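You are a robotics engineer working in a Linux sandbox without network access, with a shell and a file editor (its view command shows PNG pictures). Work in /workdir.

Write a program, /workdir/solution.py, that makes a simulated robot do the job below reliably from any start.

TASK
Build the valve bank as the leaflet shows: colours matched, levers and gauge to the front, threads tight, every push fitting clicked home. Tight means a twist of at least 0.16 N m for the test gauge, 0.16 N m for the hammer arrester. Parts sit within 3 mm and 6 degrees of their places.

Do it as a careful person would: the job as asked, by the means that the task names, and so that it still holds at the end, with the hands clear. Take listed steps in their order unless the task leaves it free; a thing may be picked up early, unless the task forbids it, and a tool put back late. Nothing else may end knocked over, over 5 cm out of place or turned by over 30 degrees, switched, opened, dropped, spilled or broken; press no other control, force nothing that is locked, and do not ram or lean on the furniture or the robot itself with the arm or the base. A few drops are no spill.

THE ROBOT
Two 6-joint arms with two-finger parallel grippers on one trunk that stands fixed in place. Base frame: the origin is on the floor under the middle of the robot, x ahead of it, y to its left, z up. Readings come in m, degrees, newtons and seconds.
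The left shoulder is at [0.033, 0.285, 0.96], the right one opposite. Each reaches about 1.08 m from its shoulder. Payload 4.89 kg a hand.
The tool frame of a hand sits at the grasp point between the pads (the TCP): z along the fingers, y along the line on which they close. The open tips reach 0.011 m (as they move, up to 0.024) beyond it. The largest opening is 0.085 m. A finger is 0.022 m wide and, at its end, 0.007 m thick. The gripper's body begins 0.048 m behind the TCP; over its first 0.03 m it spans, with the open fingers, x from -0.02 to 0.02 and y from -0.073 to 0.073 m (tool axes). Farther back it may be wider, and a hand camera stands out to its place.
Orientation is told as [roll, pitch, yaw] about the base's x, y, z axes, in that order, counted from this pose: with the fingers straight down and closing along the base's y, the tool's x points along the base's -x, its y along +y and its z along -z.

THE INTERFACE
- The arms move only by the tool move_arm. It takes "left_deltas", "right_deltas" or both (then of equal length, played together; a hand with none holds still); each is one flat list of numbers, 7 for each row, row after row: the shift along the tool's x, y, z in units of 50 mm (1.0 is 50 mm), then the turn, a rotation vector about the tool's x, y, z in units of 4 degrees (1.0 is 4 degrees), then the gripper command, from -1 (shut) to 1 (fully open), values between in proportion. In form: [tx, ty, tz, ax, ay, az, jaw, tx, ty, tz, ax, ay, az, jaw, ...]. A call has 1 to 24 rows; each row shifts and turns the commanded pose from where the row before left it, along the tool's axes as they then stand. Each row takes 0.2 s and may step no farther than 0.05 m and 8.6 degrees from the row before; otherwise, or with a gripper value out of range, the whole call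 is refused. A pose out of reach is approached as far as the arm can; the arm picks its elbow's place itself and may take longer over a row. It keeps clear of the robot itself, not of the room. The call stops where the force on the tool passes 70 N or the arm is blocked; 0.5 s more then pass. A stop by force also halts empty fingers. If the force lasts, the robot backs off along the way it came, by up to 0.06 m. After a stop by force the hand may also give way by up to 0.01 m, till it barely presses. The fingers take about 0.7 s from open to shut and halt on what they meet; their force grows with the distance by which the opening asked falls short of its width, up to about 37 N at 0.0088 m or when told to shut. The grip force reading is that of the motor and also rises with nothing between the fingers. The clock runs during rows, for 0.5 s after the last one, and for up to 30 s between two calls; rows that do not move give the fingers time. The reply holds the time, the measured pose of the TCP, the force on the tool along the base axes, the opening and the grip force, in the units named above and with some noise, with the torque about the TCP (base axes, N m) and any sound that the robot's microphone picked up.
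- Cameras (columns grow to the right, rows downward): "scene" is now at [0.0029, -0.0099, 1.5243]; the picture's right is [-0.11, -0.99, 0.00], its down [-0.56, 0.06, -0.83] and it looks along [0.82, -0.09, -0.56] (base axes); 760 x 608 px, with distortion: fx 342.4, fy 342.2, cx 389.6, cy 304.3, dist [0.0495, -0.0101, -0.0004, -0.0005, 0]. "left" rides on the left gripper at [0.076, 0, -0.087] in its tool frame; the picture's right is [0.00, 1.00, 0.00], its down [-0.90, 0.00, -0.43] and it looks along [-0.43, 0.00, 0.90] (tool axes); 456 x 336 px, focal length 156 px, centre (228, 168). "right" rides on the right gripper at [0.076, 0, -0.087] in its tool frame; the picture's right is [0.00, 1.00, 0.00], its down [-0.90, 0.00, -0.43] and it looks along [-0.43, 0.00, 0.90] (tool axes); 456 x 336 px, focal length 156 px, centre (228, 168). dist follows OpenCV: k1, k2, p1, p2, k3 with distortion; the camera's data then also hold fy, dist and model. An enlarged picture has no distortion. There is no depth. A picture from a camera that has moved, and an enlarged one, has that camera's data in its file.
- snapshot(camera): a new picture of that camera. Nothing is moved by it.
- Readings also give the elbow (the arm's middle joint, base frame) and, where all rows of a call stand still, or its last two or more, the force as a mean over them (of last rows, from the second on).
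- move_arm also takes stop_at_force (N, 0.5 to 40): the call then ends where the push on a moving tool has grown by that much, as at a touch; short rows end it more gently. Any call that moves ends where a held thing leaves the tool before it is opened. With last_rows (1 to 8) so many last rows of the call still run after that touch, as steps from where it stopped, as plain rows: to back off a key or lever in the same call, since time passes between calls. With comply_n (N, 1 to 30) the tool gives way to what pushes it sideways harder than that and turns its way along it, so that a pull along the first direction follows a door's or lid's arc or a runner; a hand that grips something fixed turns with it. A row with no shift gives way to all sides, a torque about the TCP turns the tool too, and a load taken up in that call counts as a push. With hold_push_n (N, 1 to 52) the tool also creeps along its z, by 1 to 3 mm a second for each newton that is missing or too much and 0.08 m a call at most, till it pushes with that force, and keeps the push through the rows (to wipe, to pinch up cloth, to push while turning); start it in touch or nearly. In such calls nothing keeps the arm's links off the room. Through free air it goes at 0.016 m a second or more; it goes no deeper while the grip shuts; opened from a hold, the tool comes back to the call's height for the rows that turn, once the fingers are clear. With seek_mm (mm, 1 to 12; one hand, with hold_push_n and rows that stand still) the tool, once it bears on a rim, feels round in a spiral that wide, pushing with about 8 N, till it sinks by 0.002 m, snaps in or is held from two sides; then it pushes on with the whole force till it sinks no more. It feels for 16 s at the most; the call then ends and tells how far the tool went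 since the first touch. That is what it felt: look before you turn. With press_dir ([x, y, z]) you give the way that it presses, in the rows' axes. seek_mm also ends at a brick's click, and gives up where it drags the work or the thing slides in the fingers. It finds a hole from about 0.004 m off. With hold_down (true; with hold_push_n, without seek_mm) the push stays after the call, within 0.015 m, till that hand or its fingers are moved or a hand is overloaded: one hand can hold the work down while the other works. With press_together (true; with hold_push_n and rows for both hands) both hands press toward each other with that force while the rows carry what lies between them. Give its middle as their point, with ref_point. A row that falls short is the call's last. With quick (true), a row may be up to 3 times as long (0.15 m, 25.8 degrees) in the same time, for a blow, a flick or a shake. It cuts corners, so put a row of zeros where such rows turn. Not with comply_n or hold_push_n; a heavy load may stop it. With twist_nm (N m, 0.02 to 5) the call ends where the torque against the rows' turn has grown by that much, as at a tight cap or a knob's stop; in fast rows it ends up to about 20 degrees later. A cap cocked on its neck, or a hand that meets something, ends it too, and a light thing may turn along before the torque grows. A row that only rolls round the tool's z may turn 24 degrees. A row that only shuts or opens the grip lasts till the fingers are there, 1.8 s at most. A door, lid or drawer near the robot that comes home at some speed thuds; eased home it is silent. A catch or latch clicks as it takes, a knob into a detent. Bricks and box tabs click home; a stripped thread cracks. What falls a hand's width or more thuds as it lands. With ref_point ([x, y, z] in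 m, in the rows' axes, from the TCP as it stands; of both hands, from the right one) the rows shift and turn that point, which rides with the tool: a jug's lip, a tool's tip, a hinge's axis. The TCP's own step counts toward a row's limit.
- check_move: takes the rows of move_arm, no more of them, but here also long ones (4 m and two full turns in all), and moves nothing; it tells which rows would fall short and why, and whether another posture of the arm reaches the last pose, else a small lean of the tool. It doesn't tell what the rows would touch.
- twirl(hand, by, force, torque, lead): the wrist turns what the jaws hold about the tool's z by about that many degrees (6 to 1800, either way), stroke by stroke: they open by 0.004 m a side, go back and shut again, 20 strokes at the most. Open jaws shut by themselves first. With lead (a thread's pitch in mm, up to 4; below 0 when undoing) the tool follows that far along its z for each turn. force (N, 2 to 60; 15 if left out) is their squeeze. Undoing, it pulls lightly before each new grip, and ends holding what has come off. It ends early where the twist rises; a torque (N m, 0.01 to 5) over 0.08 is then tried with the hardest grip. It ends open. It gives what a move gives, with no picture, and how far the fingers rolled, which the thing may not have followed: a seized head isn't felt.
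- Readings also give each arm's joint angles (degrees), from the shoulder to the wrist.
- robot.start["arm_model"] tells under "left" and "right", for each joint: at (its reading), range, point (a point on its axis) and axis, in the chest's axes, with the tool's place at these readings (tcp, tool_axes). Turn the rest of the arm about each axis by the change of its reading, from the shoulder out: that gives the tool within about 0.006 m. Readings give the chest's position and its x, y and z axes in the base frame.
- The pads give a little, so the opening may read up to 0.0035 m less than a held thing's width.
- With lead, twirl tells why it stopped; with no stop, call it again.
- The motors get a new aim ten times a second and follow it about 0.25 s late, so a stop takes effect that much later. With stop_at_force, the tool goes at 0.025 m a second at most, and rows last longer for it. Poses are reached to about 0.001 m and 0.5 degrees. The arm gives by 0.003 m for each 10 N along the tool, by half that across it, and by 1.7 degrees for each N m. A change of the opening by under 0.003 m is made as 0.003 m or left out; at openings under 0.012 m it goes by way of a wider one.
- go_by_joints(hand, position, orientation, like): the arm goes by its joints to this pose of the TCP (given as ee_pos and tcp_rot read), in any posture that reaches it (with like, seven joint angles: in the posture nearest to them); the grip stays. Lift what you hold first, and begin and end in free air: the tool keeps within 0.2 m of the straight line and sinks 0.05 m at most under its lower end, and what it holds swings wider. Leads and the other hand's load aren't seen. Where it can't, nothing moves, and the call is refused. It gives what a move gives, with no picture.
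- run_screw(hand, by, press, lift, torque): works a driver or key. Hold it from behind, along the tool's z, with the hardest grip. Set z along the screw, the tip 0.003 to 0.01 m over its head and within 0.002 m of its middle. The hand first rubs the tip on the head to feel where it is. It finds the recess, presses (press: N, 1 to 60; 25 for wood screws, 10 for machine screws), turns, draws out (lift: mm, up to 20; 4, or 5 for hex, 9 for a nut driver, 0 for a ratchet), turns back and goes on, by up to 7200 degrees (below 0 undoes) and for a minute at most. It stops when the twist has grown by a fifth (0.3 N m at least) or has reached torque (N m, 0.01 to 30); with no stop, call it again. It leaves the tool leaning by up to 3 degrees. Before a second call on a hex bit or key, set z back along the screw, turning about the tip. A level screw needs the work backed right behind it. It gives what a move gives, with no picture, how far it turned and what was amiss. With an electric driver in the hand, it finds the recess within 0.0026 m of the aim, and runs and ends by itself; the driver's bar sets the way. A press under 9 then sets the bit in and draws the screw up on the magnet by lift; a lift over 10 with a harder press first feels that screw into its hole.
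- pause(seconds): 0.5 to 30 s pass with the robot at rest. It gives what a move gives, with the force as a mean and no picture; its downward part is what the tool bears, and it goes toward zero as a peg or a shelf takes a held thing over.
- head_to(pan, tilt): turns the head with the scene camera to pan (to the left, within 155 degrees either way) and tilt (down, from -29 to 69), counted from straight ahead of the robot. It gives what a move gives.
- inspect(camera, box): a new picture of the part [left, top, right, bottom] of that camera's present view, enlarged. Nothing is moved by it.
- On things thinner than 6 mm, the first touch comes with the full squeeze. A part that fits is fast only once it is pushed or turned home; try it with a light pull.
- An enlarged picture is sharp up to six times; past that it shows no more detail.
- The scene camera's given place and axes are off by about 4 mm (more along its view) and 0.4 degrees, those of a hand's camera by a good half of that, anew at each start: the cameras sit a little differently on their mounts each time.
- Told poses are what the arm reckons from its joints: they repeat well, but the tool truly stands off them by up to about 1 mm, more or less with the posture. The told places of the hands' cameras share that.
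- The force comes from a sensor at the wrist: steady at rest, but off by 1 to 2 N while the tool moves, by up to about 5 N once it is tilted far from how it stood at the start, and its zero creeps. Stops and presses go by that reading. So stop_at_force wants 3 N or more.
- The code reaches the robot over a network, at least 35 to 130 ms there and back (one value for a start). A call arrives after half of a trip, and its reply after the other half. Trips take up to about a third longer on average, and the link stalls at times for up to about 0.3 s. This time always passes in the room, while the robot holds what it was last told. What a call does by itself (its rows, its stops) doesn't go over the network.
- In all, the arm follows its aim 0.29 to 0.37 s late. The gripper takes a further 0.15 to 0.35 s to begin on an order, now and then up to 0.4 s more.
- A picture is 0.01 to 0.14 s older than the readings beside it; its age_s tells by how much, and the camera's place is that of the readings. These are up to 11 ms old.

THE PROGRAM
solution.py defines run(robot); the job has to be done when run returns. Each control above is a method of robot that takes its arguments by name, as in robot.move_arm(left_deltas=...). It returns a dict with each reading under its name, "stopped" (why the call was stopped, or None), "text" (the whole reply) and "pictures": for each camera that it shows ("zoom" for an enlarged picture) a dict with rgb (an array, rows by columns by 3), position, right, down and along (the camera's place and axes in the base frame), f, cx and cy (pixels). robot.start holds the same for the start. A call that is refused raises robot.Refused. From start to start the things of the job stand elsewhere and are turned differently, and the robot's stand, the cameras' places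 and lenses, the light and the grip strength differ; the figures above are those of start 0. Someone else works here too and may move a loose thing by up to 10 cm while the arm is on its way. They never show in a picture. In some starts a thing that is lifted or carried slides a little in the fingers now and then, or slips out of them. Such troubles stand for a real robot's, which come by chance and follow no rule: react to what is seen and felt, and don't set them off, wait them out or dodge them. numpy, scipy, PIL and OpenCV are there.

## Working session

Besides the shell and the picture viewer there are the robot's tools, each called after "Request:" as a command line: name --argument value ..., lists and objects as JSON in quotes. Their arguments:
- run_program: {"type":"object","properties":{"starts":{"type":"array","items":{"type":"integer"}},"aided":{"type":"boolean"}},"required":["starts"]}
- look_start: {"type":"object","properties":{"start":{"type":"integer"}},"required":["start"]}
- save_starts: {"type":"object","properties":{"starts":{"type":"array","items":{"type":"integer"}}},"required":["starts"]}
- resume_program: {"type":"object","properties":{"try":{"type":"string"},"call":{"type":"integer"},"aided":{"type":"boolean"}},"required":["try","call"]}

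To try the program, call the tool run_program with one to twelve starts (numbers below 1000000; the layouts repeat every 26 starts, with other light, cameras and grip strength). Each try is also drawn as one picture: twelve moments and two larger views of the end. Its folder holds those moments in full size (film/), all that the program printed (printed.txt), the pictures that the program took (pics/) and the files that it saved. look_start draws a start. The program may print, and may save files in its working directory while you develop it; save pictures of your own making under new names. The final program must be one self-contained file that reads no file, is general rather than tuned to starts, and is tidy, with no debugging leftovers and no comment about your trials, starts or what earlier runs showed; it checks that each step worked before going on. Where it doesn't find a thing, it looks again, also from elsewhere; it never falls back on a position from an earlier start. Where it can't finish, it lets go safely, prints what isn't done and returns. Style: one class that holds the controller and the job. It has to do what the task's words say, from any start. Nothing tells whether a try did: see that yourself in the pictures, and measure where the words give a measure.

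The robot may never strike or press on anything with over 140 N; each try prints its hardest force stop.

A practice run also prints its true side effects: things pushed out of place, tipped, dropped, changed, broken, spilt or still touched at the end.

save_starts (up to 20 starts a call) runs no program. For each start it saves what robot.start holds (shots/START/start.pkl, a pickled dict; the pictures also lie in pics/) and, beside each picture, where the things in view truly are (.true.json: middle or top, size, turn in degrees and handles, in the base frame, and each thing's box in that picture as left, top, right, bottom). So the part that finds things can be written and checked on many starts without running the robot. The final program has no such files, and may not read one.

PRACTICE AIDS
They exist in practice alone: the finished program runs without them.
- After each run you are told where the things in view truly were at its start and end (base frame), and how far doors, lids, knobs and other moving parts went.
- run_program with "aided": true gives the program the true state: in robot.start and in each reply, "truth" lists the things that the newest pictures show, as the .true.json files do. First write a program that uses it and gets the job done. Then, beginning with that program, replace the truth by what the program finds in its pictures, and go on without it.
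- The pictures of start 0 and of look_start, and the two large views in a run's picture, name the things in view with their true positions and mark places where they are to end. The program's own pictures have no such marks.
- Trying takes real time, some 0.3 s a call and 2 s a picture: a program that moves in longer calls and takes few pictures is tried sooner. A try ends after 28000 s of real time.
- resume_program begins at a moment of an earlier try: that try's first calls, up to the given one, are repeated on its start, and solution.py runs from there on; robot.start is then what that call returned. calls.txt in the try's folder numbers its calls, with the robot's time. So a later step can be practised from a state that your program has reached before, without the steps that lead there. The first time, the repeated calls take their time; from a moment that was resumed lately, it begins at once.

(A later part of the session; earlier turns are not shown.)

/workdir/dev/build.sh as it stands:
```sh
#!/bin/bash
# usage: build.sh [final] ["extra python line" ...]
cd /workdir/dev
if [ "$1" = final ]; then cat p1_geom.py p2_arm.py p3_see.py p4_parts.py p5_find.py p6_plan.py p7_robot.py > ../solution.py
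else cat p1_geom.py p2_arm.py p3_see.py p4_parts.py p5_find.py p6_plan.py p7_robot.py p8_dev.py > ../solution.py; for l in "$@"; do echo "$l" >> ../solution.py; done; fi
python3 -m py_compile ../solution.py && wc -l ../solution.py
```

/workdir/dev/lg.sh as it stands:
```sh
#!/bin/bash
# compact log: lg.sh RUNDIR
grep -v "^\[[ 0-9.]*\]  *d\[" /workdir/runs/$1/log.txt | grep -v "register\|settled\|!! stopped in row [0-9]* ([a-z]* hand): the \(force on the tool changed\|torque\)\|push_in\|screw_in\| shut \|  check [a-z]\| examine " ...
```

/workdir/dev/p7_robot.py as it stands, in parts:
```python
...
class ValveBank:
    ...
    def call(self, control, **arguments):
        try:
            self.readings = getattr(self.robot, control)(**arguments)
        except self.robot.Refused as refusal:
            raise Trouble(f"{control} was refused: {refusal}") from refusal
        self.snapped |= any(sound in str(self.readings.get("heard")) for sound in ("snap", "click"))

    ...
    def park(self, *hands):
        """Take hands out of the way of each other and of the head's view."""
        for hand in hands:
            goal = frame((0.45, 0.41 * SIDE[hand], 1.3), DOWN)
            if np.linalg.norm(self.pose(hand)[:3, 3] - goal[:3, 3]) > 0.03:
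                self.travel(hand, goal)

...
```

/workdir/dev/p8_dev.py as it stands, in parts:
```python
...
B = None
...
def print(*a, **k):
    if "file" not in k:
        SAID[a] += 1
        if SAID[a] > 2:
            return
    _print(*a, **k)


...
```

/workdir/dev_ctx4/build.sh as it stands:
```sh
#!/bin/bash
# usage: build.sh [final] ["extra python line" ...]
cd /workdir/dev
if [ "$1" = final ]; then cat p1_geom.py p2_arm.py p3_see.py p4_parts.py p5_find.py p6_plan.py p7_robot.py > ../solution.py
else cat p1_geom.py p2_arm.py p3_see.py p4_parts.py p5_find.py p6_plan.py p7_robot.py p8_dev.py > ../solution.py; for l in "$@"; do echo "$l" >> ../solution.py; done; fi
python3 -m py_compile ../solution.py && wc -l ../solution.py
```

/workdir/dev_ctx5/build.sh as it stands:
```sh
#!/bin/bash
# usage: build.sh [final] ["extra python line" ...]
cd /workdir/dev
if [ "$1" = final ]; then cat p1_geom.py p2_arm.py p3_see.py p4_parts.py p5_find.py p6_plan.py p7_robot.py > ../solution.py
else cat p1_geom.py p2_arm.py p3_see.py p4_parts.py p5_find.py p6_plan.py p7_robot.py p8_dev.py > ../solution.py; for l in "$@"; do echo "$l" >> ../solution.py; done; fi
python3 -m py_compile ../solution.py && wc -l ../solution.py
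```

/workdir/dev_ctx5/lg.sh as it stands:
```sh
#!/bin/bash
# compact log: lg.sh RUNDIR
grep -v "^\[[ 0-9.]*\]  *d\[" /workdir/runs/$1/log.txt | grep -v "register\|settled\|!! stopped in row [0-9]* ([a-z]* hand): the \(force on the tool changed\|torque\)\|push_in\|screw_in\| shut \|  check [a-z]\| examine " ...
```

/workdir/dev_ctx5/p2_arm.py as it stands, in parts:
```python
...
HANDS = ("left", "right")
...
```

```bash
cd /workdir/runs; for d in 027* 024*; do echo "== $d"; grep -B1 "^\[[ 0-9.]*\]    pick " $d/log.txt | grep -A1 "plan.*>, <" | grep -v "^--" | cut -c15-150 | paste - - | sed 's/  */ /g' | cut -c1-170; done
```

```text
== 027_start106
 plan (1s) [<right w50 c0.9>, <left w20 c10.7>]	 pick <right w50 c0.4 lean15 roll78 op68> gauge@[835, -240, 764]t90 tr1.31
 plan (0s) [<left w27 c0.6>, <right w27 c9.7>]	 pick <left w27 c0.1 lean1 roll-30 op45> arrester@[650, -210, 752]t90 tr1.30
== 027_start109
== 027_start111
 plan (2s) [<right w50 c4.5>, <left w20 c15.6>]	 pick <right w50 c1.7 lean18 roll61 op57> gauge@[871, -142, 753]t90 tr1.35
 plan (2s) [<right w50 c4.5>, <left w20 c15.6>]	 pick <right w50 c1.7 lean18 roll61 op57> gauge@[871, -142, 752]t90 tr1.34
 plan (3s) [<right w27 c1.1>, <left w27 c11.0>, <right w27 c20.3>]	 pick <right w27 c0.1 lean3 roll-35 op45> arrester@[724, -330, 752]t91 tr1.32
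 plan (0s) [<left w25 c1.6>, <right w25 c10.9>]	 pick <left w25 c0.2 lean6 roll-56 op43> yellow valve@[754, 192, 765]t89 tr1.32
== 027_start113
 plan (0s) [<right w50 c0.0>, <left w20 c9.3>]	 pick <right w50 c0.0 lean0 roll4 op68> gauge@[882, -308, 764]t90 tr1.29
 plan (3s) [<right w27 c1.0>, <left w27 c10.1>, <right w27 c20.3>]	 pick <right w27 c0.2 lean1 roll-73 op45> arrester@[666, -286, 753]t90 tr1.29
 plan (1s) [<left w56 c3.3>, <right w38 c14.1>]	 pick <left w56 c0.7 lean6 roll-45 op74> green valve@[965, 302, 766]t90 tr1.31
== 027_start114
 plan (0s) [<right w50 c0.6>, <left w20 c10.1>]	 pick <right w50 c0.3 lean6 roll-70 op68> gauge@[926, -347, 762]t108 tr1.27
 plan (2s) [<right w27 c1.1>, <left w27 c10.2>, <right w27 c20.5>]	 pick <right w27 c0.0 lean7 roll-3 op45> arrester@[903, -210, 753]t91 tr1.31
 plan (0s) [<left w25 c1.2>, <right w25 c10.3>]	 pick <left w25 c0.1 lean9 roll-17 op43> blue valve@[744, 166, 765]t90 tr1.29
== 027_start115
 plan (1s) [<right w50 c2.5>, <left w20 c11.8>]	 pick <right w50 c1.1 lean5 roll67 op57> gauge@[876, -107, 752]t89 tr1.35
 plan (1s) [<right w50 c2.6>, <left w20 c12.7>]	 pick <right w50 c0.2 lean12 roll-34 op57> gauge@[873, -99, 752]t89 tr1.37
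 plan (3s) [<right w27 c1.5>, <left w27 c10.5>, <right w27 c19.9>]	 pick <right w27 c0.3 lean14 roll-11 op45> arrester@[643, -394, 752]t89 tr1.38
 plan (0s) [<left w38 c1.6>, <right w25 c10.7>]	 pick <left w38 c0.2 lean0 roll99 op55> blue valve@[756, 270, 765]t90 tr1.33
== 027_start116
 plan (1s) [<right w50 c1.4>, <left w20 c10.6>]	 pick <right w50 c0.2 lean5 roll-37 op68> gauge@[867, -207, 754]t94 tr1.29
 plan (3s) [<right w27 c0.9>, <left w27 c10.6>, <right w27 c20.9>]	 pick <right w27 c0.1 lean7 roll31 op45> arrester@[903, -153, 752]t90 tr1.22
 plan (0s) [<left w25 c1.6>, <right w25 c10.9>]	 pick <left w25 c0.1 lean6 roll11 op43> blue valve@[701, 291, 765]t90 tr1.36
 plan (0s) [<left w25 c1.4>, <right w25 c10.5>]	 pick <left w25 c0.4 lean20 roll43 op43> blue valve@[689, 284, 766]t90 tr1.38
 plan (1s) [<left w16 c2.8>, <right w16 c12.0>]	 pick <left w16 c0.2 lean0 roll-85 op34> red tube@[813, 232, 761]t90 tr1.29
== 027_start117
 plan (1s) [<right w50 c2.5>, <left w20 c11.9>]	 pick <right w50 c0.4 lean6 roll-29 op68> gauge@[866, -152, 753]t92 tr1.32
 plan (1s) [<left w27 c4.9>, <right w27 c14.1>]	 pick <left w27 c0.3 lean12 roll78 op34> arrester@[692, -244, 753]t91 tr1.27
 plan (0s) [<left w25 c2.4>, <right w25 c11.9>]	 pick <left w25 c0.5 lean6 roll11 op43> red valve@[916, 379, 766]t90 tr1.38
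 plan (0s) [<left w38 c1.4>, <right w25 c10.6>]	 pick <left w38 c0.0 lean1 roll-17 op55> blue valve@[633, 326, 751]t90 tr1.31
 plan (0s) [<left w25 c2.1>, <right w25 c11.4>]	 pick <left w25 c0.1 lean5 roll17 op43> green valve@[948, 274, 752]t90 tr1.28
== 027_start118
 plan (0s) [<right w50 c0.2>, <left w20 c9.6>]	 pick <right w50 c0.1 lean0 roll33 op68> gauge@[887, -155, 750]t90 tr1.28
 plan (2s) [<right w27 c1.2>, <left w27 c11.1>, <right w27 c20.5>]	 pick <right w27 c0.2 lean5 roll-70 op45> arrester@[691, -459, 752]t90 tr1.19
 plan (1s) [<left w25 c4.2>, <right w25 c13.3>]	 pick <left w25 c0.3 lean9 roll-76 op32> blue valve@[664, 190, 752]t90 tr1.25
== 027_start119
 plan (1s) [<right w50 c1.1>, <left w20 c10.4>]	 pick <right w50 c0.1 lean0 roll-23 op68> gauge@[866, -295, 765]t90 tr1.25
 plan (3s) [<right w27 c1.2>, <left w27 c11.0>, <right w27 c20.4>]	 pick <right w27 c0.2 lean3 roll-73 op45> arrester@[803, -385, 753]t90 tr1.20
 plan (0s) [<left w25 c2.5>, <right w25 c11.9>]	 pick <left w25 c0.2 lean4 roll59 op43> red valve@[794, 349, 766]t90 tr1.22
 plan (0s) [<left w25 c1.6>, <right w25 c11.2>]	 pick <left w25 c0.1 lean5 roll22 op43> blue valve@[656, 372, 765]t90 tr1.26
 plan (0s) [<left w38 c1.5>, <right w25 c10.6>]	 pick <left w38 c0.1 lean1 roll36 op55> green valve@[864, 339, 765]t90 tr1.29
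== 027_start3
 plan (0s) [<right w50 c0.2>, <left w20 c9.5>]	 pick <right w50 c0.2 lean1 roll70 op68> gauge@[758, -471, 765]t89 tr1.24
 plan (0s) [<right w50 c0.3>, <left w20 c9.6>]	 pick <right w50 c0.3 lean17 roll-27 op68> gauge@[757, -479, 771]t73 tr1.21
 plan (3s) [<right w27 c1.0>, <left w27 c10.0>, <right w27 c20.3>]	 pick <right w27 c0.1 lean2 roll48 op45> arrester@[875, -269, 754]t91 tr1.28
 plan (0s) [<left w38 c2.0>, <right w25 c11.0>]	 pick <left w38 c0.3 lean19 roll-6 op55> blue valve@[744, 159, 759]t109 tr1.26
 plan (1s) [<left w56 c4.3>, <right w38 c15.0>]	 pick <left w56 c1.0 lean22 roll30 op74> green valve@[987, 155, 765]t90 tr1.31
 plan (0s) [<left w25 c3.0>, <right w25 c12.1>]	 pick <left w25 c0.6 lean8 roll3 op32> red valve@[936, 95, 752]t90 tr1.12
== 027_start6
 plan (0s) [<right w50 c0.2>, <left w20 c9.5>]	 pick <right w50 c0.2 lean1 roll-87 op68> gauge@[830, -315, 763]t89 tr1.32
 plan (3s) [<right w27 c1.3>, <left w27 c10.8>, <right w27 c20.0>]	 pick <right w27 c0.2 lean14 roll-9 op45> arrester@[635, -506, 752]t92 tr1.38
== 024_start0
 plan (1s) [<right w50 c1.2>, <left w20 c10.5>]	 pick <right w50 c0.5 lean24 roll4 op68> gauge@[840, -300, 759]t87 tr1.28
 plan (3s) [<right w27 c0.9>, <left w27 c10.7>, <right w27 c20.9>]	 pick <right w27 c0.2 lean4 roll-46 op45> arrester@[888, -124, 752]t91 tr1.29
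 plan (4s) [<left w56 c3.5>, <right w38 c15.9>]	 pick <left w56 c0.2 lean6 roll-54 op74> red valve@[799, 338, 765]t90 tr1.27
== 024_start1
 plan (0s) [<right w50 c1.4>, <left w20 c13.9>]	 pick <right w50 c0.9 lean12 roll105 op68> gauge@[950, -272, 756]t73 tr1.17
 plan (3s) [<right w27 c1.6>, <left w27 c10.6>, <right w27 c20.8>]	 pick <right w27 c0.2 lean10 roll-30 op45> arrester@[880, -162, 753]t91 tr1.31
 plan (0s) [<left w38 c1.2>, <right w25 c10.5>]	 pick <left w38 c0.0 lean0 roll-13 op55> blue valve@[632, 309, 752]t90 tr1.32
 plan (0s) [<left w25 c1.5>, <right w25 c10.7>]	 pick <left w25 c0.0 lean6 roll6 op43> green valve@[901, 336, 765]t90 tr1.31
== 024_start3
 plan (0s) [<right w50 c0.2>, <left w20 c9.5>]	 pick <right w50 c0.2 lean1 roll70 op68> gauge@[758, -471, 764]t89 tr1.26
 plan (3s) [<right w27 c1.3>, <left w27 c11.1>, <right w27 c20.5>]	 pick <right w27 c0.2 lean7 roll46 op45> arrester@[875, -269, 753]t91 tr1.31
 plan (1s) [<left w25 c1.3>, <right w25 c11.0>]	 pick <left w25 c0.1 lean7 roll-5 op43> blue valve@[745, 160, 757]t109 tr0.92
 plan (1s) [<left w56 c4.1>, <right w38 c14.8>]	 pick <left w56 c1.0 lean22 roll30 op74> green valve@[987, 155, 766]t90 tr1.35
 plan (0s) [<left w25 c4.8>, <right w25 c13.8>]	 pick <left w25 c1.7 lean22 roll-59 op43> green valve@[983, 155, 766]t90 tr1.35
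== 024_start4
 plan (0s) [<right w50 c0.3>, <left w20 c9.6>]	 pick <right w50 c0.2 lean0 roll68 op68> gauge@[894, -338, 750]t90 tr1.29
 plan (2s) [<right w27 c1.2>, <left w27 c11.0>, <right w27 c20.4>]	 pick <right w27 c0.1 lean6 roll-43 op45> arrester@[666, -600, 753]t90 tr1.34
 plan (0s) [<left w25 c1.3>, <right w25 c10.4>]	 pick <left w25 c0.2 lean4 roll66 op43> blue valve@[768, 204, 766]t90 tr1.30
== 024_start6
 plan (0s) [<right w50 c0.2>, <left w20 c9.5>]	 pick <right w50 c0.2 lean1 roll-87 op68> gauge@[830, -315, 764]t90 tr1.27
 plan (3s) [<right w27 c1.3>, <left w27 c10.8>, <right w27 c20.0>]	 pick <right w27 c0.2 lean14 roll-9 op45> arrester@[635, -506, 753]t92 tr1.42
 plan (0s) [<left w38 c1.7>, <right w25 c10.7>]	 pick <left w38 c0.3 lean1 roll105 op55> blue valve@[647, 213, 751]t90 tr1.32
 plan (1s) [<left w25 c4.3>, <right w25 c13.4>]	 pick <left w25 c0.7 lean6 roll59 op32> green valve@[970, 249, 765]t90 tr1.36
 plan (0s) [<left w25 c1.5>, <right w25 c10.8>]	 pick <left w25 c0.2 lean5 roll-63 op43> yellow valve@[843, 241, 765]t90 tr1.31
== 024_start8
 plan (0s) [<right w50 c0.1>, <left w20 c9.7>]	 pick <right w50 c0.1 lean13 roll3 op68> gauge@[812, -347, 763]t110 tr1.30
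 plan (0s) [<left w27 c0.4>, <right w27 c9.6>]	 pick <left w27 c0.1 lean4 roll29 op45> arrester@[733, 30, 755]t87 tr1.27
 plan (0s) [<left w38 c1.5>, <right w25 c10.8>]	 pick <left w38 c0.2 lean0 roll-86 op55> blue valve@[671, 357, 751]t90 tr1.31
 plan (0s) [<left w25 c1.7>, <right w25 c11.0>]	 pick <left w25 c0.2 lean6 roll39 op43> yellow valve@[896, 371, 766]t90 tr1.30
```

```bash
cd /workdir/dev; ./lg.sh 027_start115 170 | awk -F'[][ ]+' '$2>=636' | head -70; echo; ./lg.sh 027_start116 170 | awk -F'[][ ]+' '$2>=700' | grep -v "found.*\[\]" | head -50
```

```text
[ 639 1142.1]      found (1s of 1) [stop@[997, -321, 753]t0 tr1.13]
[ 639 1142.1]    plan (0s) [<right w25 c1.0>]
[ 639 1142.1]    pick <right w25 c0.3 lean16 roll-4 op43> stop@[997, -321, 753]t0 tr1.13
[ 641 1146.7]      pre 0.91 d[ 0.24 -0.16 -0.18] r[-0.08  0.1  -0.04]
[ 644 1152.4]      took d[ 0.55  0.16 -0.21] r[-0.03  0.12  0.09] w 0.0248 g 46.4 F [-0.63  0.8  -1.4 ]
[ 645 1154.2]  plan (0s) [<right w25 c0.5>]
[ 645 1154.2]  mount <right w25 c0.2 lean16 roll-1 op43> stop@[820, -100, 903]t0
[ 646 1154.2]    !! stopped in row 6 (right hand): the held thing left the tool; the commanded pose is now the measured one | heard thud
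[ 647 1158.2]    TROUBLE the stop slipped out of the fingers
[ 647 1158.2]  fetch stop@[820, 20, 903]t0
[ 647 1158.2]    find_missing stop
[ 654 1164.0]      found (0s of 1) [stop@[988, -473, 753]t0 tr1.37]
[ 658 1177.3]        found (1s of 2) [stop@[989, -473, 753]t0 tr1.15]
[ 662 1186.3]      found (1s of 2) [stop@[989, -473, 753]t0 tr1.17]
[ 662 1186.3]    plan (0s) [<right w25 c0.8>]
[ 662 1186.3]    pick <right w25 c0.2 lean16 roll-5 op43> stop@[989, -473, 753]t0 tr1.17
[ 664 1191.3]      pre 0.93 d[ 0.11 -0.04 -0.42] r[-0.09  0.06 -0.17]
[ 667 1196.5]      took d[-0.19 -0.14  0.28] r[ 0.16 -0.1  -0.03] w 0.0248 g 46.7 F [-0.69  0.71 -1.32]
[ 668 1198.3]  plan (0s) [<right w25 c0.5>]
[ 668 1198.3]  mount <right w25 c0.2 lean16 roll7 op43> stop@[820, 20, 903]t0
[ 671 1203.8]    held 0.82 0.82 0.82 tool axes: d[-0.52  0.85  0.28] r[ 0.02  0.22 -0.01] w 0.0248
[ 675 1211.3]    push d[ 0.11 -0.17  1.41] r[ 0.08 -0.29 -0.02] F [-0.1  0.   1.1]
[ 681 1216.4]      !! None | heard snap
[ 686 1221.6]    check 2 0.88 d[-0.39 -0.22  0.25] r[0.11 0.58 0.  ]
[ 686 1221.6]  fetch stop@[820, -100, 903]t0
[ 686 1221.6]    find_missing stop
[ 690 1232.3]      found (0s of 1) []
[ 690 1232.3]    find_missing stop
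[ 697 1238.3]      found (0s of 1) [stop@[1171, -359, 753]t0 tr1.29]
[ 702 1253.4]        found (1s of 1) [stop@[1173, -358, 753]t0 tr1.09]
[ 707 1263.7]      found (1s of 1) [stop@[1173, -358, 753]t0 tr1.06]
[ 707 1263.7]    plan (0s) []
[ 707 1263.7]    move_aside stop@[1173, -358, 753]t0 tr1.06
[ 707 1263.7]    TROUBLE the stop can't be picked up
[ 707 1263.7]  fetch stop@[820, -100, 903]t0
[ 707 1263.7]    find_missing stop
[ 712 1274.0]      found (0s of 1) [stop@[1173, -358, 753]t0 tr1.10]
[ 712 1274.0]    plan (0s) []
[ 712 1274.0]    move_aside stop@[1173, -358, 753]t0 tr1.10
[ 712 1274.0]    TROUBLE the stop can't be picked up
[ 712 1274.0]  fetch stop@[820, -100, 903]t0
[ 712 1274.0]    find_missing stop
[ 717 1284.2]      found (0s of 1) [stop@[1173, -358, 753]t0 tr1.05]
[ 717 1284.2]    plan (0s) []
[ 717 1284.2]    move_aside stop@[1173, -358, 753]t0 tr1.05
[ 717 1284.2]    TROUBLE the stop can't be picked up
[ 717 1284.2]  fetch stop@[820, -100, 903]t0
[ 717 1284.2]    find_missing stop
[ 721 1293.5]      found (1s of 1) [stop@[1173, -358, 753]t0 tr1.01]
[ 721 1293.5]    plan (0s) []
[ 721 1293.5]    move_aside stop@[1173, -358, 753]t0 tr1.01
[ 721 1293.5]    TROUBLE the stop can't be picked up
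[ 721 1293.5]  fetch stop@[820, -100, 903]t0
[ 721 1293.5]    find_missing stop
[ 725 1302.7]      found (1s of 1) [stop@[1173, -358, 753]t0 tr1.06]
[ 725 1302.7]    plan (0s) []
[ 725 1302.7]    move_aside stop@[1173, -358, 753]t0 tr1.06
[ 725 1302.7]    TROUBLE the stop can't be picked up
[ 725 1302.7]  fetch stop@[820, -100, 903]t0
[ 725 1302.7]    find_missing stop
[ 729 1312.0]      found (0s of 1) [stop@[1173, -358, 753]t0 tr1.07]
[ 729 1312.0]    plan (0s) []
[ 729 1312.0]    move_aside stop@[1173, -358, 753]t0 tr1.07
[ 729 1312.0]    TROUBLE the stop can't be picked up
[ 729 1312.0]  fetch stop@[820, -100, 903]t0
[ 729 1312.0]    find_missing stop
[ 734 1322.3]      found (0s of 1) [stop@[1173, -358, 753]t0 tr1.07]
[ 734 1322.3]    plan (0s) []
[ 734 1322.3]    move_aside stop@[1173, -358, 753]t0 tr1.07
[ 734 1322.3]    TROUBLE the stop can't be picked up

[ 702 1201.2]    check 2 0.88 d[-0.36 -0.35  0.16] r[-0.21  0.51 -0.  ]
[ 702 1201.2]  fetch cover@[820, -100, 857]t0
[ 702 1201.2]    find_missing cover
[ 707 1215.3]      found (0s of 1) [cover@[681, 110, 747]t0 tr1.39]
[ 707 1215.3]    plan (2s) [<right w25 c2.1>]
[ 707 1215.3]    pick <right w25 c0.1 lean8 roll-5 op43> cover@[681, 110, 747]t0 tr1.39
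[ 710 1226.6]      pre 0.90 d[-0.69  0.61  0.03] r[0.01 0.01 0.23]
[ 713 1231.5]      took d[ 0.09 -0.26 -0.08] r[-0.05 -0.15  0.27] w 0.0245 g 43.8 F [-0.25 -0.97  0.12]
[ 714 1233.1]  plan (0s) [<right w25 c1.0>]
[ 714 1233.1]  mount <right w25 c0.1 lean8 roll-17 op43> cover@[820, -100, 857]t0
[ 715 1233.1]    !! stopped in row 11 (right hand): the held thing left the tool; the commanded pose is now the measured one | heard thud
[ 716 1235.8]    !! None | heard thud
[ 716 1237.9]    TROUBLE the cover slipped out of the fingers
[ 716 1237.9]  fetch cover@[820, 20, 857]t0
[ 716 1237.9]    find_missing cover
[ 727 1254.1]        found (1s of 1) [cover@[753, -94, 751]t65 tr0.82]
[ 731 1262.7]      found (1s of 2) [cover@[750, -131, 747]t0 tr1.37]
[ 731 1262.7]    plan (2s) [<right w25 c4.8>]
[ 731 1262.7]    pick <right w25 c0.1 lean8 roll-36 op43> cover@[750, -131, 747]t0 tr1.37
[ 733 1268.7]      pre 0.89 d[ 0.02 -0.08 -0.12] r[-0.02  0.07  0.06]
[ 736 1273.2]      took d[0.13 0.37 0.27] r[ 0.24 -0.17  0.01] w 0.0248 g 44.0 F [-0.52 -1.15 -0.18]
[ 737 1274.8]  plan (0s) [<right w25 c1.1>]
[ 737 1274.8]  mount <right w25 c0.2 lean8 roll-24 op43> cover@[820, 20, 857]t0
[ 740 1278.8]    held 0.88 0.89 0.87 tool axes: d[0.35 0.66 1.  ] r[-0.08 -0.09  0.01] w 0.0248
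[ 742 1285.3]    push d[0.62 0.09 0.59] r[-0.17  0.01  0.05] F [ 0.7 -0.2  0.1]
[ 749 1290.6]    check 2 0.88 d[0.57 0.18 0.17] r[-0.13  0.4  -0.  ]
[ 749 1290.6]  fetch cover@[820, -100, 857]t0
[ 749 1290.6]    find_missing cover
[ 753 1299.4]    find_missing cover
[ 764 1315.2]        found (2s of 3) [stop@[658, -118, 753]t0 tr1.20, stop@[669, -238, 753]t0 tr1.16]
[ 768 1324.0]        found (0s of 1) [cover@[754, -96, 750]t64 tr0.81]
[ 772 1332.0]    find_missing cover
[ 779 1338.1]      found (0s of 1) [cover@[840, -228, 752]t90 tr0.54]
[ 792 1365.2]        found (1s of 3) [stop@[776, -374, 753]t0 tr1.21, stop@[950, -418, 754]t0 tr1.07]
[ 796 1374.2]        found (1s of 3) [stop@[658, -119, 754]t0 tr1.21, stop@[669, -239, 754]t0 tr1.17]
[ 800 1382.0]        found (1s of 2) [stop@[776, -374, 754]t0 tr1.16]
[ 816 1419.5]        found (0s of 1) [cover@[753, -92, 751]t63 tr0.82]
[ 820 1427.0]    find_missing cover
[ 827 1432.8]      found (0s of 1) [cover@[843, -228, 752]t90 tr0.51]
[ 840 1459.6]        found (1s of 3) [stop@[777, -374, 753]t0 tr1.17, stop@[950, -418, 753]t0 tr1.02]
[ 844 1468.4]        found (2s of 3) [stop@[658, -119, 754]t0 tr1.22, stop@[669, -239, 754]t1 tr1.16, cover@[807, -228, 755]t83 tr0.77]
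[ 848 1478.0]    TROUBLE the cover was not found
[ 848 1478.0]  fetch cover@[820, -100, 857]t0
[ 848 1478.0]    find_missing cover
[ 855 1483.4]      found (0s of 1) [cover@[841, -228, 752]t90 tr0.52]
[ 868 1510.3]        found (1s of 3) [stop@[777, -374, 754]t0 tr1.20, stop@[950, -418, 754]t0 tr1.06]
[ 872 1519.2]        found (2s of 3) [stop@[658, -119, 754]t0 tr1.26, stop@[669, -238, 754]t1 tr1.20]
[ 876 1527.4]        found (1s of 2) [stop@[776, -374, 754]t0 tr1.09]
[ 945 1679.3]    TROUBLE the cover was not found
[ 945 1679.3]  fetch cover@[820, -100, 857]t0
```

```bash
cd /workdir/dev; cat sheet.py; ls ../runs/027_start116/dbg | awk -F_ '$1>=723 && $1<=950' | tr '\n' ' '; ls ../runs/027_start116/film; python3 -c "
import cv2,glob
im=cv2.imread(sorted(glob.glob('/workdir/runs/027_start116/dbg/0723_find.jpg'))[0]); print(im.shape); cv2.imwrite('/workdir/pics/m.png',im)"
```

```text
import sys,glob,cv2,numpy as np
# usage: sheet.py rundir cols pattern...
d,cols=sys.argv[1],int(sys.argv[2]); tiles=[]
for p in sys.argv[3:]:
    for f in sorted(glob.glob(f'/workdir/runs/{d}/dbg/{p}*.jpg')):
        im=cv2.imread(f)
        if im.shape[0]!=336: im=cv2.resize(im,(456*max(1,round(im.shape[1]/im.shape[0]*336/456)),336),interpolation=cv2.INTER_AREA)
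        for i in range(0,im.shape[1],456):
            t=im[:,i:i+456].copy(); cv2.putText(t,f.split('/')[-3][4:]+' '+f.split('/')[-1][:-4],(4,16),0,0.55,(0,255,255),1,cv2.LINE_AA); tiles.append(t)
while len(tiles)%cols: tiles.append(np.zeros_like(tiles[0]))
cv2.imwrite('/workdir/pics/m.png',np.vstack([np.hstack(tiles[i:i+cols]) for i in range(0,len(tiles),cols)]))
0723_find.jpg 0723_find.pkl 0727_find.jpg 0727_find.pkl 0731_find.jpg 0731_find.pkl 0733_pre.jpg 0733_pre.pkl 0740_held.jpg 0740_held.pkl 0749_check.jpg 0749_check.pkl 0753_find.jpg 0753_find.pkl 0760_find.jpg 0760_find.pkl 0764_find.jpg 0764_find.pkl 0768_find.jpg 0768_find.pkl 0772_find.jpg 0772_find.pkl 0779_find.jpg 0779_find.pkl 0784_find.jpg 0784_find.pkl 0788_find.jpg 0788_find.pkl 0792_find.jpg 0792_find.pkl 0796_find.jpg 0796_find.pkl 0800_find.jpg 0800_find.pkl 0804_find.jpg 0804_find.pkl 0808_find.jpg 0808_find.pkl 0812_find.jpg 0812_find.pkl 0816_find.jpg 0816_find.pkl 0820_find.jpg 0820_find.pkl 0827_find.jpg 0827_find.pkl 0832_find.jpg 0832_find.pkl 0836_find.jpg 0836_find.pkl 0840_find.jpg 0840_find.pkl 0844_find.jpg 0844_find.pkl 0848_find.jpg 0848_find.pkl 0855_find.jpg 0855_find.pkl 0860_find.jpg 0860_find.pkl 0864_find.jpg 0864_find.pkl 0868_find.jpg 0868_find.pkl 0872_find.jpg 0872_find.pkl 0876_find.jpg 0876_find.pkl 0880_find.jpg 0880_find.pkl 0884_find.jpg 0884_find.pkl 0888_find.jpg 0888_find.pkl 0892_find.jpg 0892_find.pkl 0896_find.jpg 0896_find.pkl 0900_find.jpg 0900_find.pkl 0904_find.jpg 0904_find.pkl 0908_find.jpg 0908_find.pkl 0913_find.jpg 0913_find.pkl 0917_find.jpg 0917_find.pkl 0921_find.jpg 0921_find.pkl 0925_find.jpg 0925_find.pkl 0929_find.jpg 0929_find.pkl 0933_find.jpg 0933_find.pkl 0937_find.jpg 0937_find.pkl 0941_find.jpg 0941_find.pkl 0945_find.jpg 0945_find.pkl 00_0s.png
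01_97s.png
02_163s.png
03_342s.png
04_624s.png
05_823s.png
06_1128s.png
07_1306s.png
08_1648s.png
09_2059s.png
10_2224s.png
11_2507s.png
(607, 2051, 3)
```

View /workdir/pics/m.png

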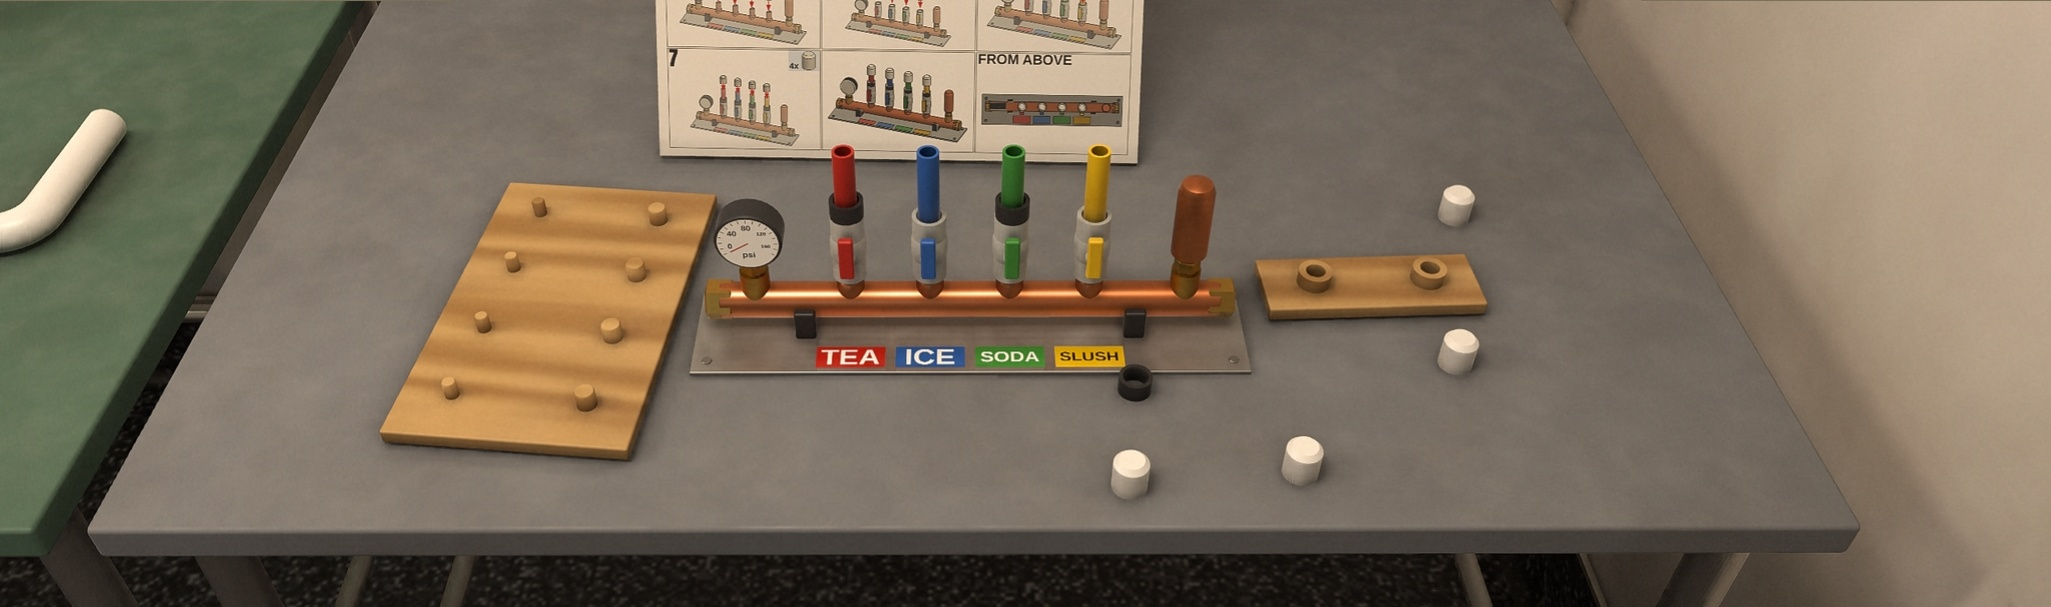

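```bash
cd /workdir/dev; python3 sheet.py 027_start116 4 0860 0864 0868 0872 0876 0880 0884 0888 0892 0896; cat ../runs/027_start116/calls.txt | sed -n 712,718p | cut -c1-300
```

```text
712 1229.7 s move_arm
713 1231.5 s move_arm
714 1233.1 s move_arm
715 1235.8 s move_arm
716 1237.9 s pause
717 1241.7 s move_arm
718 1242.8 s head_to
```

View /workdir/pics/m.png

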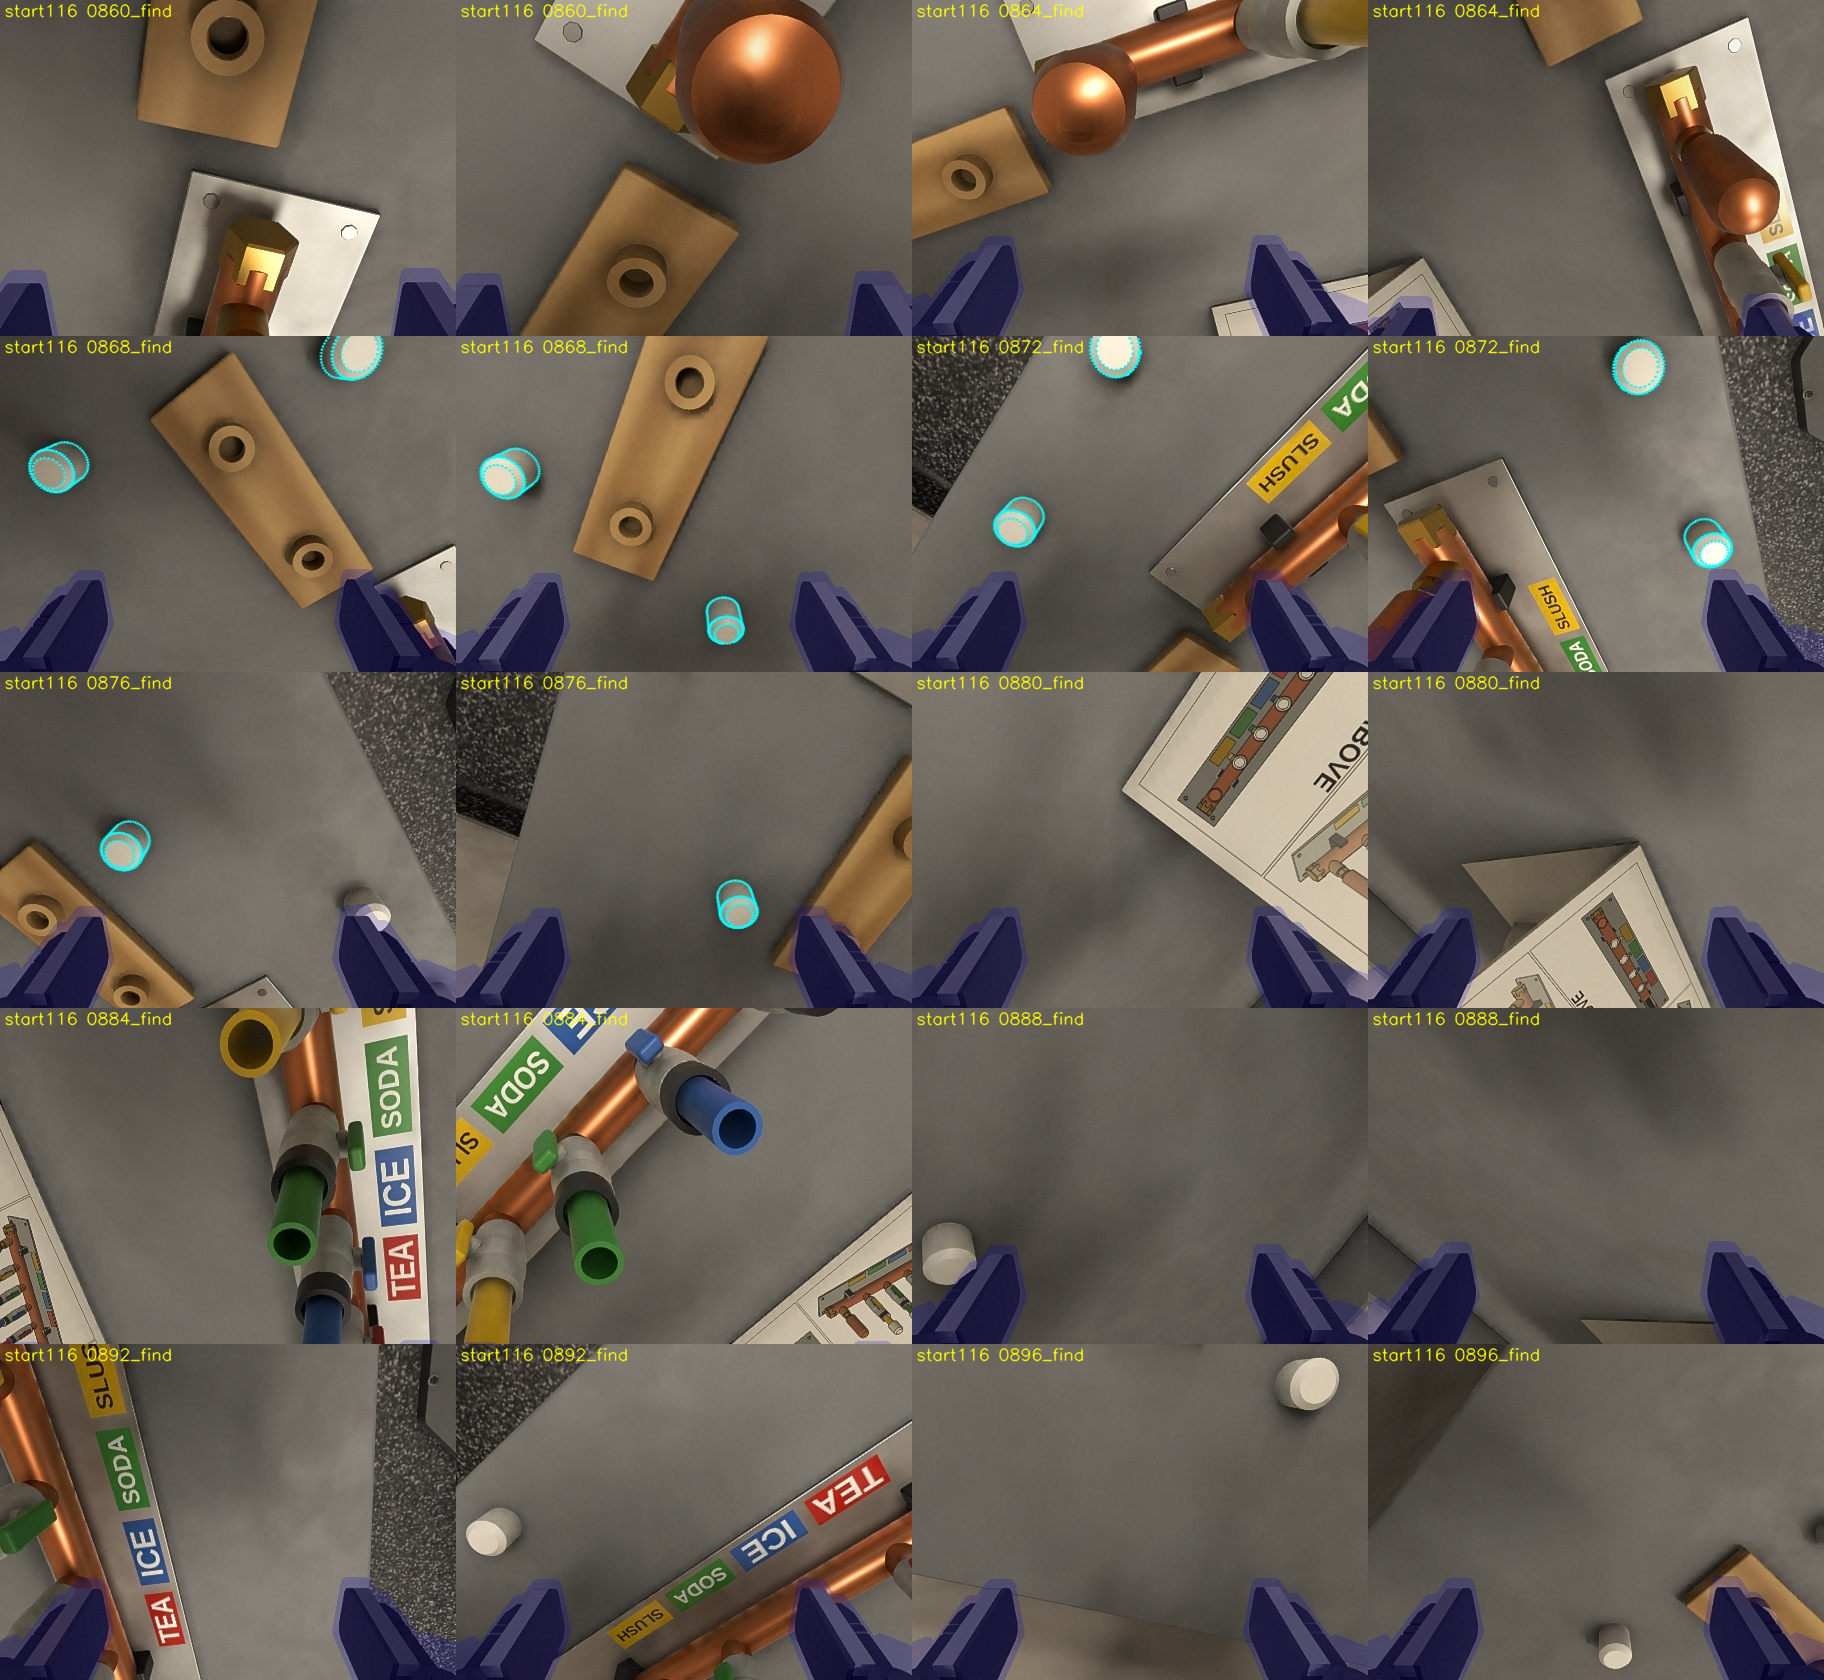

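```bash
cd /workdir/dev; ls ../runs/027_start116/st | tr '\n' ' ' | cut -c400-900; cat > x2.txt <<'EOF'
def EXPERIMENT(B):
    B.park(*HANDS)
    for pan, tilt in ((0, 60), (35, 55), (-35, 55), (0, 30)):
        B.call("head_to", pan=pan, tilt=tilt)
        r = B.robot.snapshot(camera="scene")
        print([(t["name"], np.round(t.get("centre", t.get("middle")), 3).tolist()) for t in r.get("truth", []) if "cover" in t["name"]])
EOF
./build.sh 'RESUME="/workdir/runs/027_start116/st/0716.pkl"' "$(cat x2.txt)"
```

```text
5.pkl 0529.pkl 0533.pkl 0537.pkl 0541.pkl 0545.pkl 0549.pkl 0553.pkl 0557.pkl 0561.pkl 0565.pkl 0569.pkl 0573.pkl 0577.pkl 0581.pkl 0585.pkl 0589.pkl 0599.pkl 0609.pkl 0626.pkl 0628.pkl 0641.pkl 0651.pkl 0653.pkl 0667.pkl 0669.pkl 0690.pkl 0700.pkl 0702.pkl 0714.pkl 0716.pkl 0737.pkl 0747.pkl 0749.pkl 0848.pkl 0945.pkl 1132.pkl 1257.pkl 
2070 ../solution.py
```

Request:
resume_program --try "027_start116" --call 716 --aided true

```text
start 116: the program ran to its end; ended at 1243 s after 3 calls; force stops 0; side effects: none; picture: runs/028_start116/film.png
truly, at the start (base frame, m): collet cover middle [0.94, -0.013, 0.747], turned -8.0 degrees; collet cover middle [0.721, -0.126, 0.747], turned 33.0 degrees; collet cover middle [0.969, -0.207, 0.747], turned -3.0 degrees; collet cover middle [0.677, 0.013, 0.747], turned 50.0 degrees; red handled valve middle [0.857, 0.253, 0.782], turned -96.0 degrees; red line tube middle [0.803, 0.359, 0.791], turned -96.0 degrees; end stop middle [0.658, -0.119, 0.753], turned 125.0 degrees; blue handled valve middle [0.701, 0.291, 0.766], turned 103.0 degrees; blue line tube middle [0.942, 0.345, 0.791], turned -96.0 degrees; end stop middle [0.67, -0.239, 0.753], turned -44.0 degrees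; green handled valve middle [0.927, 0.246, 0.782], turned -96.0 degrees; green line tube middle [0.733, 0.366, 0.791], turned -96.0 degrees; end stop middle [0.777, -0.375, 0.753], turned 0.0 degrees; yellow handled valve middle [0.788, 0.26, 0.782], turned -96.0 degrees; yellow line tube middle [0.872, 0.352, 0.791], turned -96.0 degrees; end stop middle [0.951, -0.418, 0.753], turned -133.0 degrees
truly, at the end (base frame, m): collet cover middle [0.75, -0.131, 0.747], turned 109.0 degrees; collet cover middle [0.82, -0.04, 0.857], turned 49.0 degrees; collet cover middle [0.82, 0.08, 0.857], turned 39.0 degrees; red handled valve middle [0.815, 0.08, 0.822], turned -91.0 degrees; red line tube middle [0.82, 0.08, 0.87], turned -178.0 degrees; end stop middle [0.658, -0.119, 0.753], turned 125.0 degrees; blue handled valve middle [0.815, 0.02, 0.822], turned -92.0 degrees; blue line tube middle [0.82, 0.02, 0.87], turned -108.0 degrees; end stop middle [0.67, -0.239, 0.753], turned -44.0 degrees; green handled valve middle [0.815, -0.04, 0.822], turned -89.0 degrees; green line tube middle [0.82, -0.04, 0.87], turned -139.0 degrees; end stop middle [0.777, -0.375, 0.753], turned 0.0 degrees; yellow handled valve middle [0.815, -0.1, 0.822], turned -90.0 degrees; yellow line tube middle [0.82, -0.1, 0.87], turned -136.0 degrees; end stop middle [0.951, -0.418, 0.753], turned -133.0 degrees; test gauge middle [0.82, 0.152, 0.822], turned -91.0 degrees
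Traceback (most recent call last):
  File "solution.py", line 2050, in run
    return EXPERIMENT(B)
  File "solution.py", line 2070, in EXPERIMENT
    print([(t["name"], np.round(t.get("centre", t.get("middle")), 3).tolist()) for t in r.get("truth", []) if "cover" in t["name"]])
    ~~~~~^^^^^^^^^^^^^^^^^^^^^^^^^^^^^^^^^^^^^^^^^^^^^^^^^^^^^^^^^^^^^^^^^^^^^^^^^^^^^^^^^^^^^^^^^^^^^^^^^^^^^^^^^^^^^^^^^^^^^^^^^^^
  File "solution.py", line 1779, in print
    SAID[a] += 1
    ~~~~^^^
TypeError: unhashable type: 'list'

calls 719 clock 1243.0 real 8
```

```bash
cd /workdir/dev; sed -i 's/        SAID\[a\] += 1/        SAID[str(a)] += 1/; s/        if SAID\[a\] > 2:/        if SAID[str(a)] > 2:/' p8_dev.py; ./build.sh 'RESUME="/workdir/runs/027_start116/st/0716.pkl"' "$(cat x2.txt)"
```

```text
2070 ../solution.py
```

Request:
resume_program --try "027_start116" --call 716 --aided true

```text
start 116: the program ran to its end; ended at 1248 s after 9 calls; force stops 0; side effects: none; picture: runs/029_start116/film.png
truly, at the start (base frame, m): collet cover middle [0.94, -0.013, 0.747], turned -8.0 degrees; collet cover middle [0.721, -0.126, 0.747], turned 33.0 degrees; collet cover middle [0.969, -0.207, 0.747], turned -3.0 degrees; collet cover middle [0.677, 0.013, 0.747], turned 50.0 degrees; red handled valve middle [0.857, 0.253, 0.782], turned -96.0 degrees; red line tube middle [0.803, 0.359, 0.791], turned -96.0 degrees; end stop middle [0.658, -0.119, 0.753], turned 125.0 degrees; blue handled valve middle [0.701, 0.291, 0.766], turned 103.0 degrees; blue line tube middle [0.942, 0.345, 0.791], turned -96.0 degrees; end stop middle [0.67, -0.239, 0.753], turned -44.0 degrees; green handled valve middle [0.927, 0.246, 0.782], turned -96.0 degrees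; green line tube middle [0.733, 0.366, 0.791], turned -96.0 degrees; end stop middle [0.777, -0.375, 0.753], turned 0.0 degrees; yellow handled valve middle [0.788, 0.26, 0.782], turned -96.0 degrees; yellow line tube middle [0.872, 0.352, 0.791], turned -96.0 degrees; end stop middle [0.951, -0.418, 0.753], turned -133.0 degrees
truly, at the end (base frame, m): collet cover middle [0.75, -0.131, 0.747], turned 109.0 degrees; collet cover middle [0.82, -0.04, 0.857], turned 49.0 degrees; collet cover middle [0.82, 0.08, 0.857], turned 39.0 degrees; red handled valve middle [0.815, 0.08, 0.822], turned -91.0 degrees; red line tube middle [0.82, 0.08, 0.87], turned -178.0 degrees; end stop middle [0.658, -0.119, 0.753], turned 125.0 degrees; blue handled valve middle [0.815, 0.02, 0.822], turned -92.0 degrees; blue line tube middle [0.82, 0.02, 0.87], turned -108.0 degrees; end stop middle [0.67, -0.239, 0.753], turned -44.0 degrees; green handled valve middle [0.815, -0.04, 0.822], turned -89.0 degrees; green line tube middle [0.82, -0.04, 0.87], turned -139.0 degrees; end stop middle [0.777, -0.375, 0.753], turned 0.0 degrees; yellow handled valve middle [0.815, -0.1, 0.822], turned -90.0 degrees; yellow line tube middle [0.82, -0.1, 0.87], turned -136.0 degrees; end stop middle [0.951, -0.418, 0.753], turned -133.0 degrees; test gauge middle [0.82, 0.152, 0.822], turned -91.0 degrees
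[('collet cover', [0.75, -0.131, 0.747]), ('collet cover', [0.82, -0.04, 0.857]), ('collet cover', [0.82, 0.08, 0.857])]
[('collet cover', [0.75, -0.131, 0.747]), ('collet cover', [0.82, -0.04, 0.857]), ('collet cover', [0.82, 0.08, 0.857])]
```

```bash
cd /workdir/runs/029_start116; ls pics | head -20; python3 -c "
import cv2,glob,numpy as np
f=sorted(glob.glob('pics/*scene.png'))[-4:]; print(f)
im=[cv2.imread(x) for x in f]
cv2.imwrite('/workdir/pics/m.png',np.vstack([np.hstack(im[:2]),np.hstack(im[2:])]))"
```

```text
776_scene.json
776_scene.png
778_scene.json
778_scene.png
780_scene.json
780_scene.png
782_scene.json
782_scene.png
['pics/776_scene.png', 'pics/778_scene.png', 'pics/780_scene.png', 'pics/782_scene.png']
```

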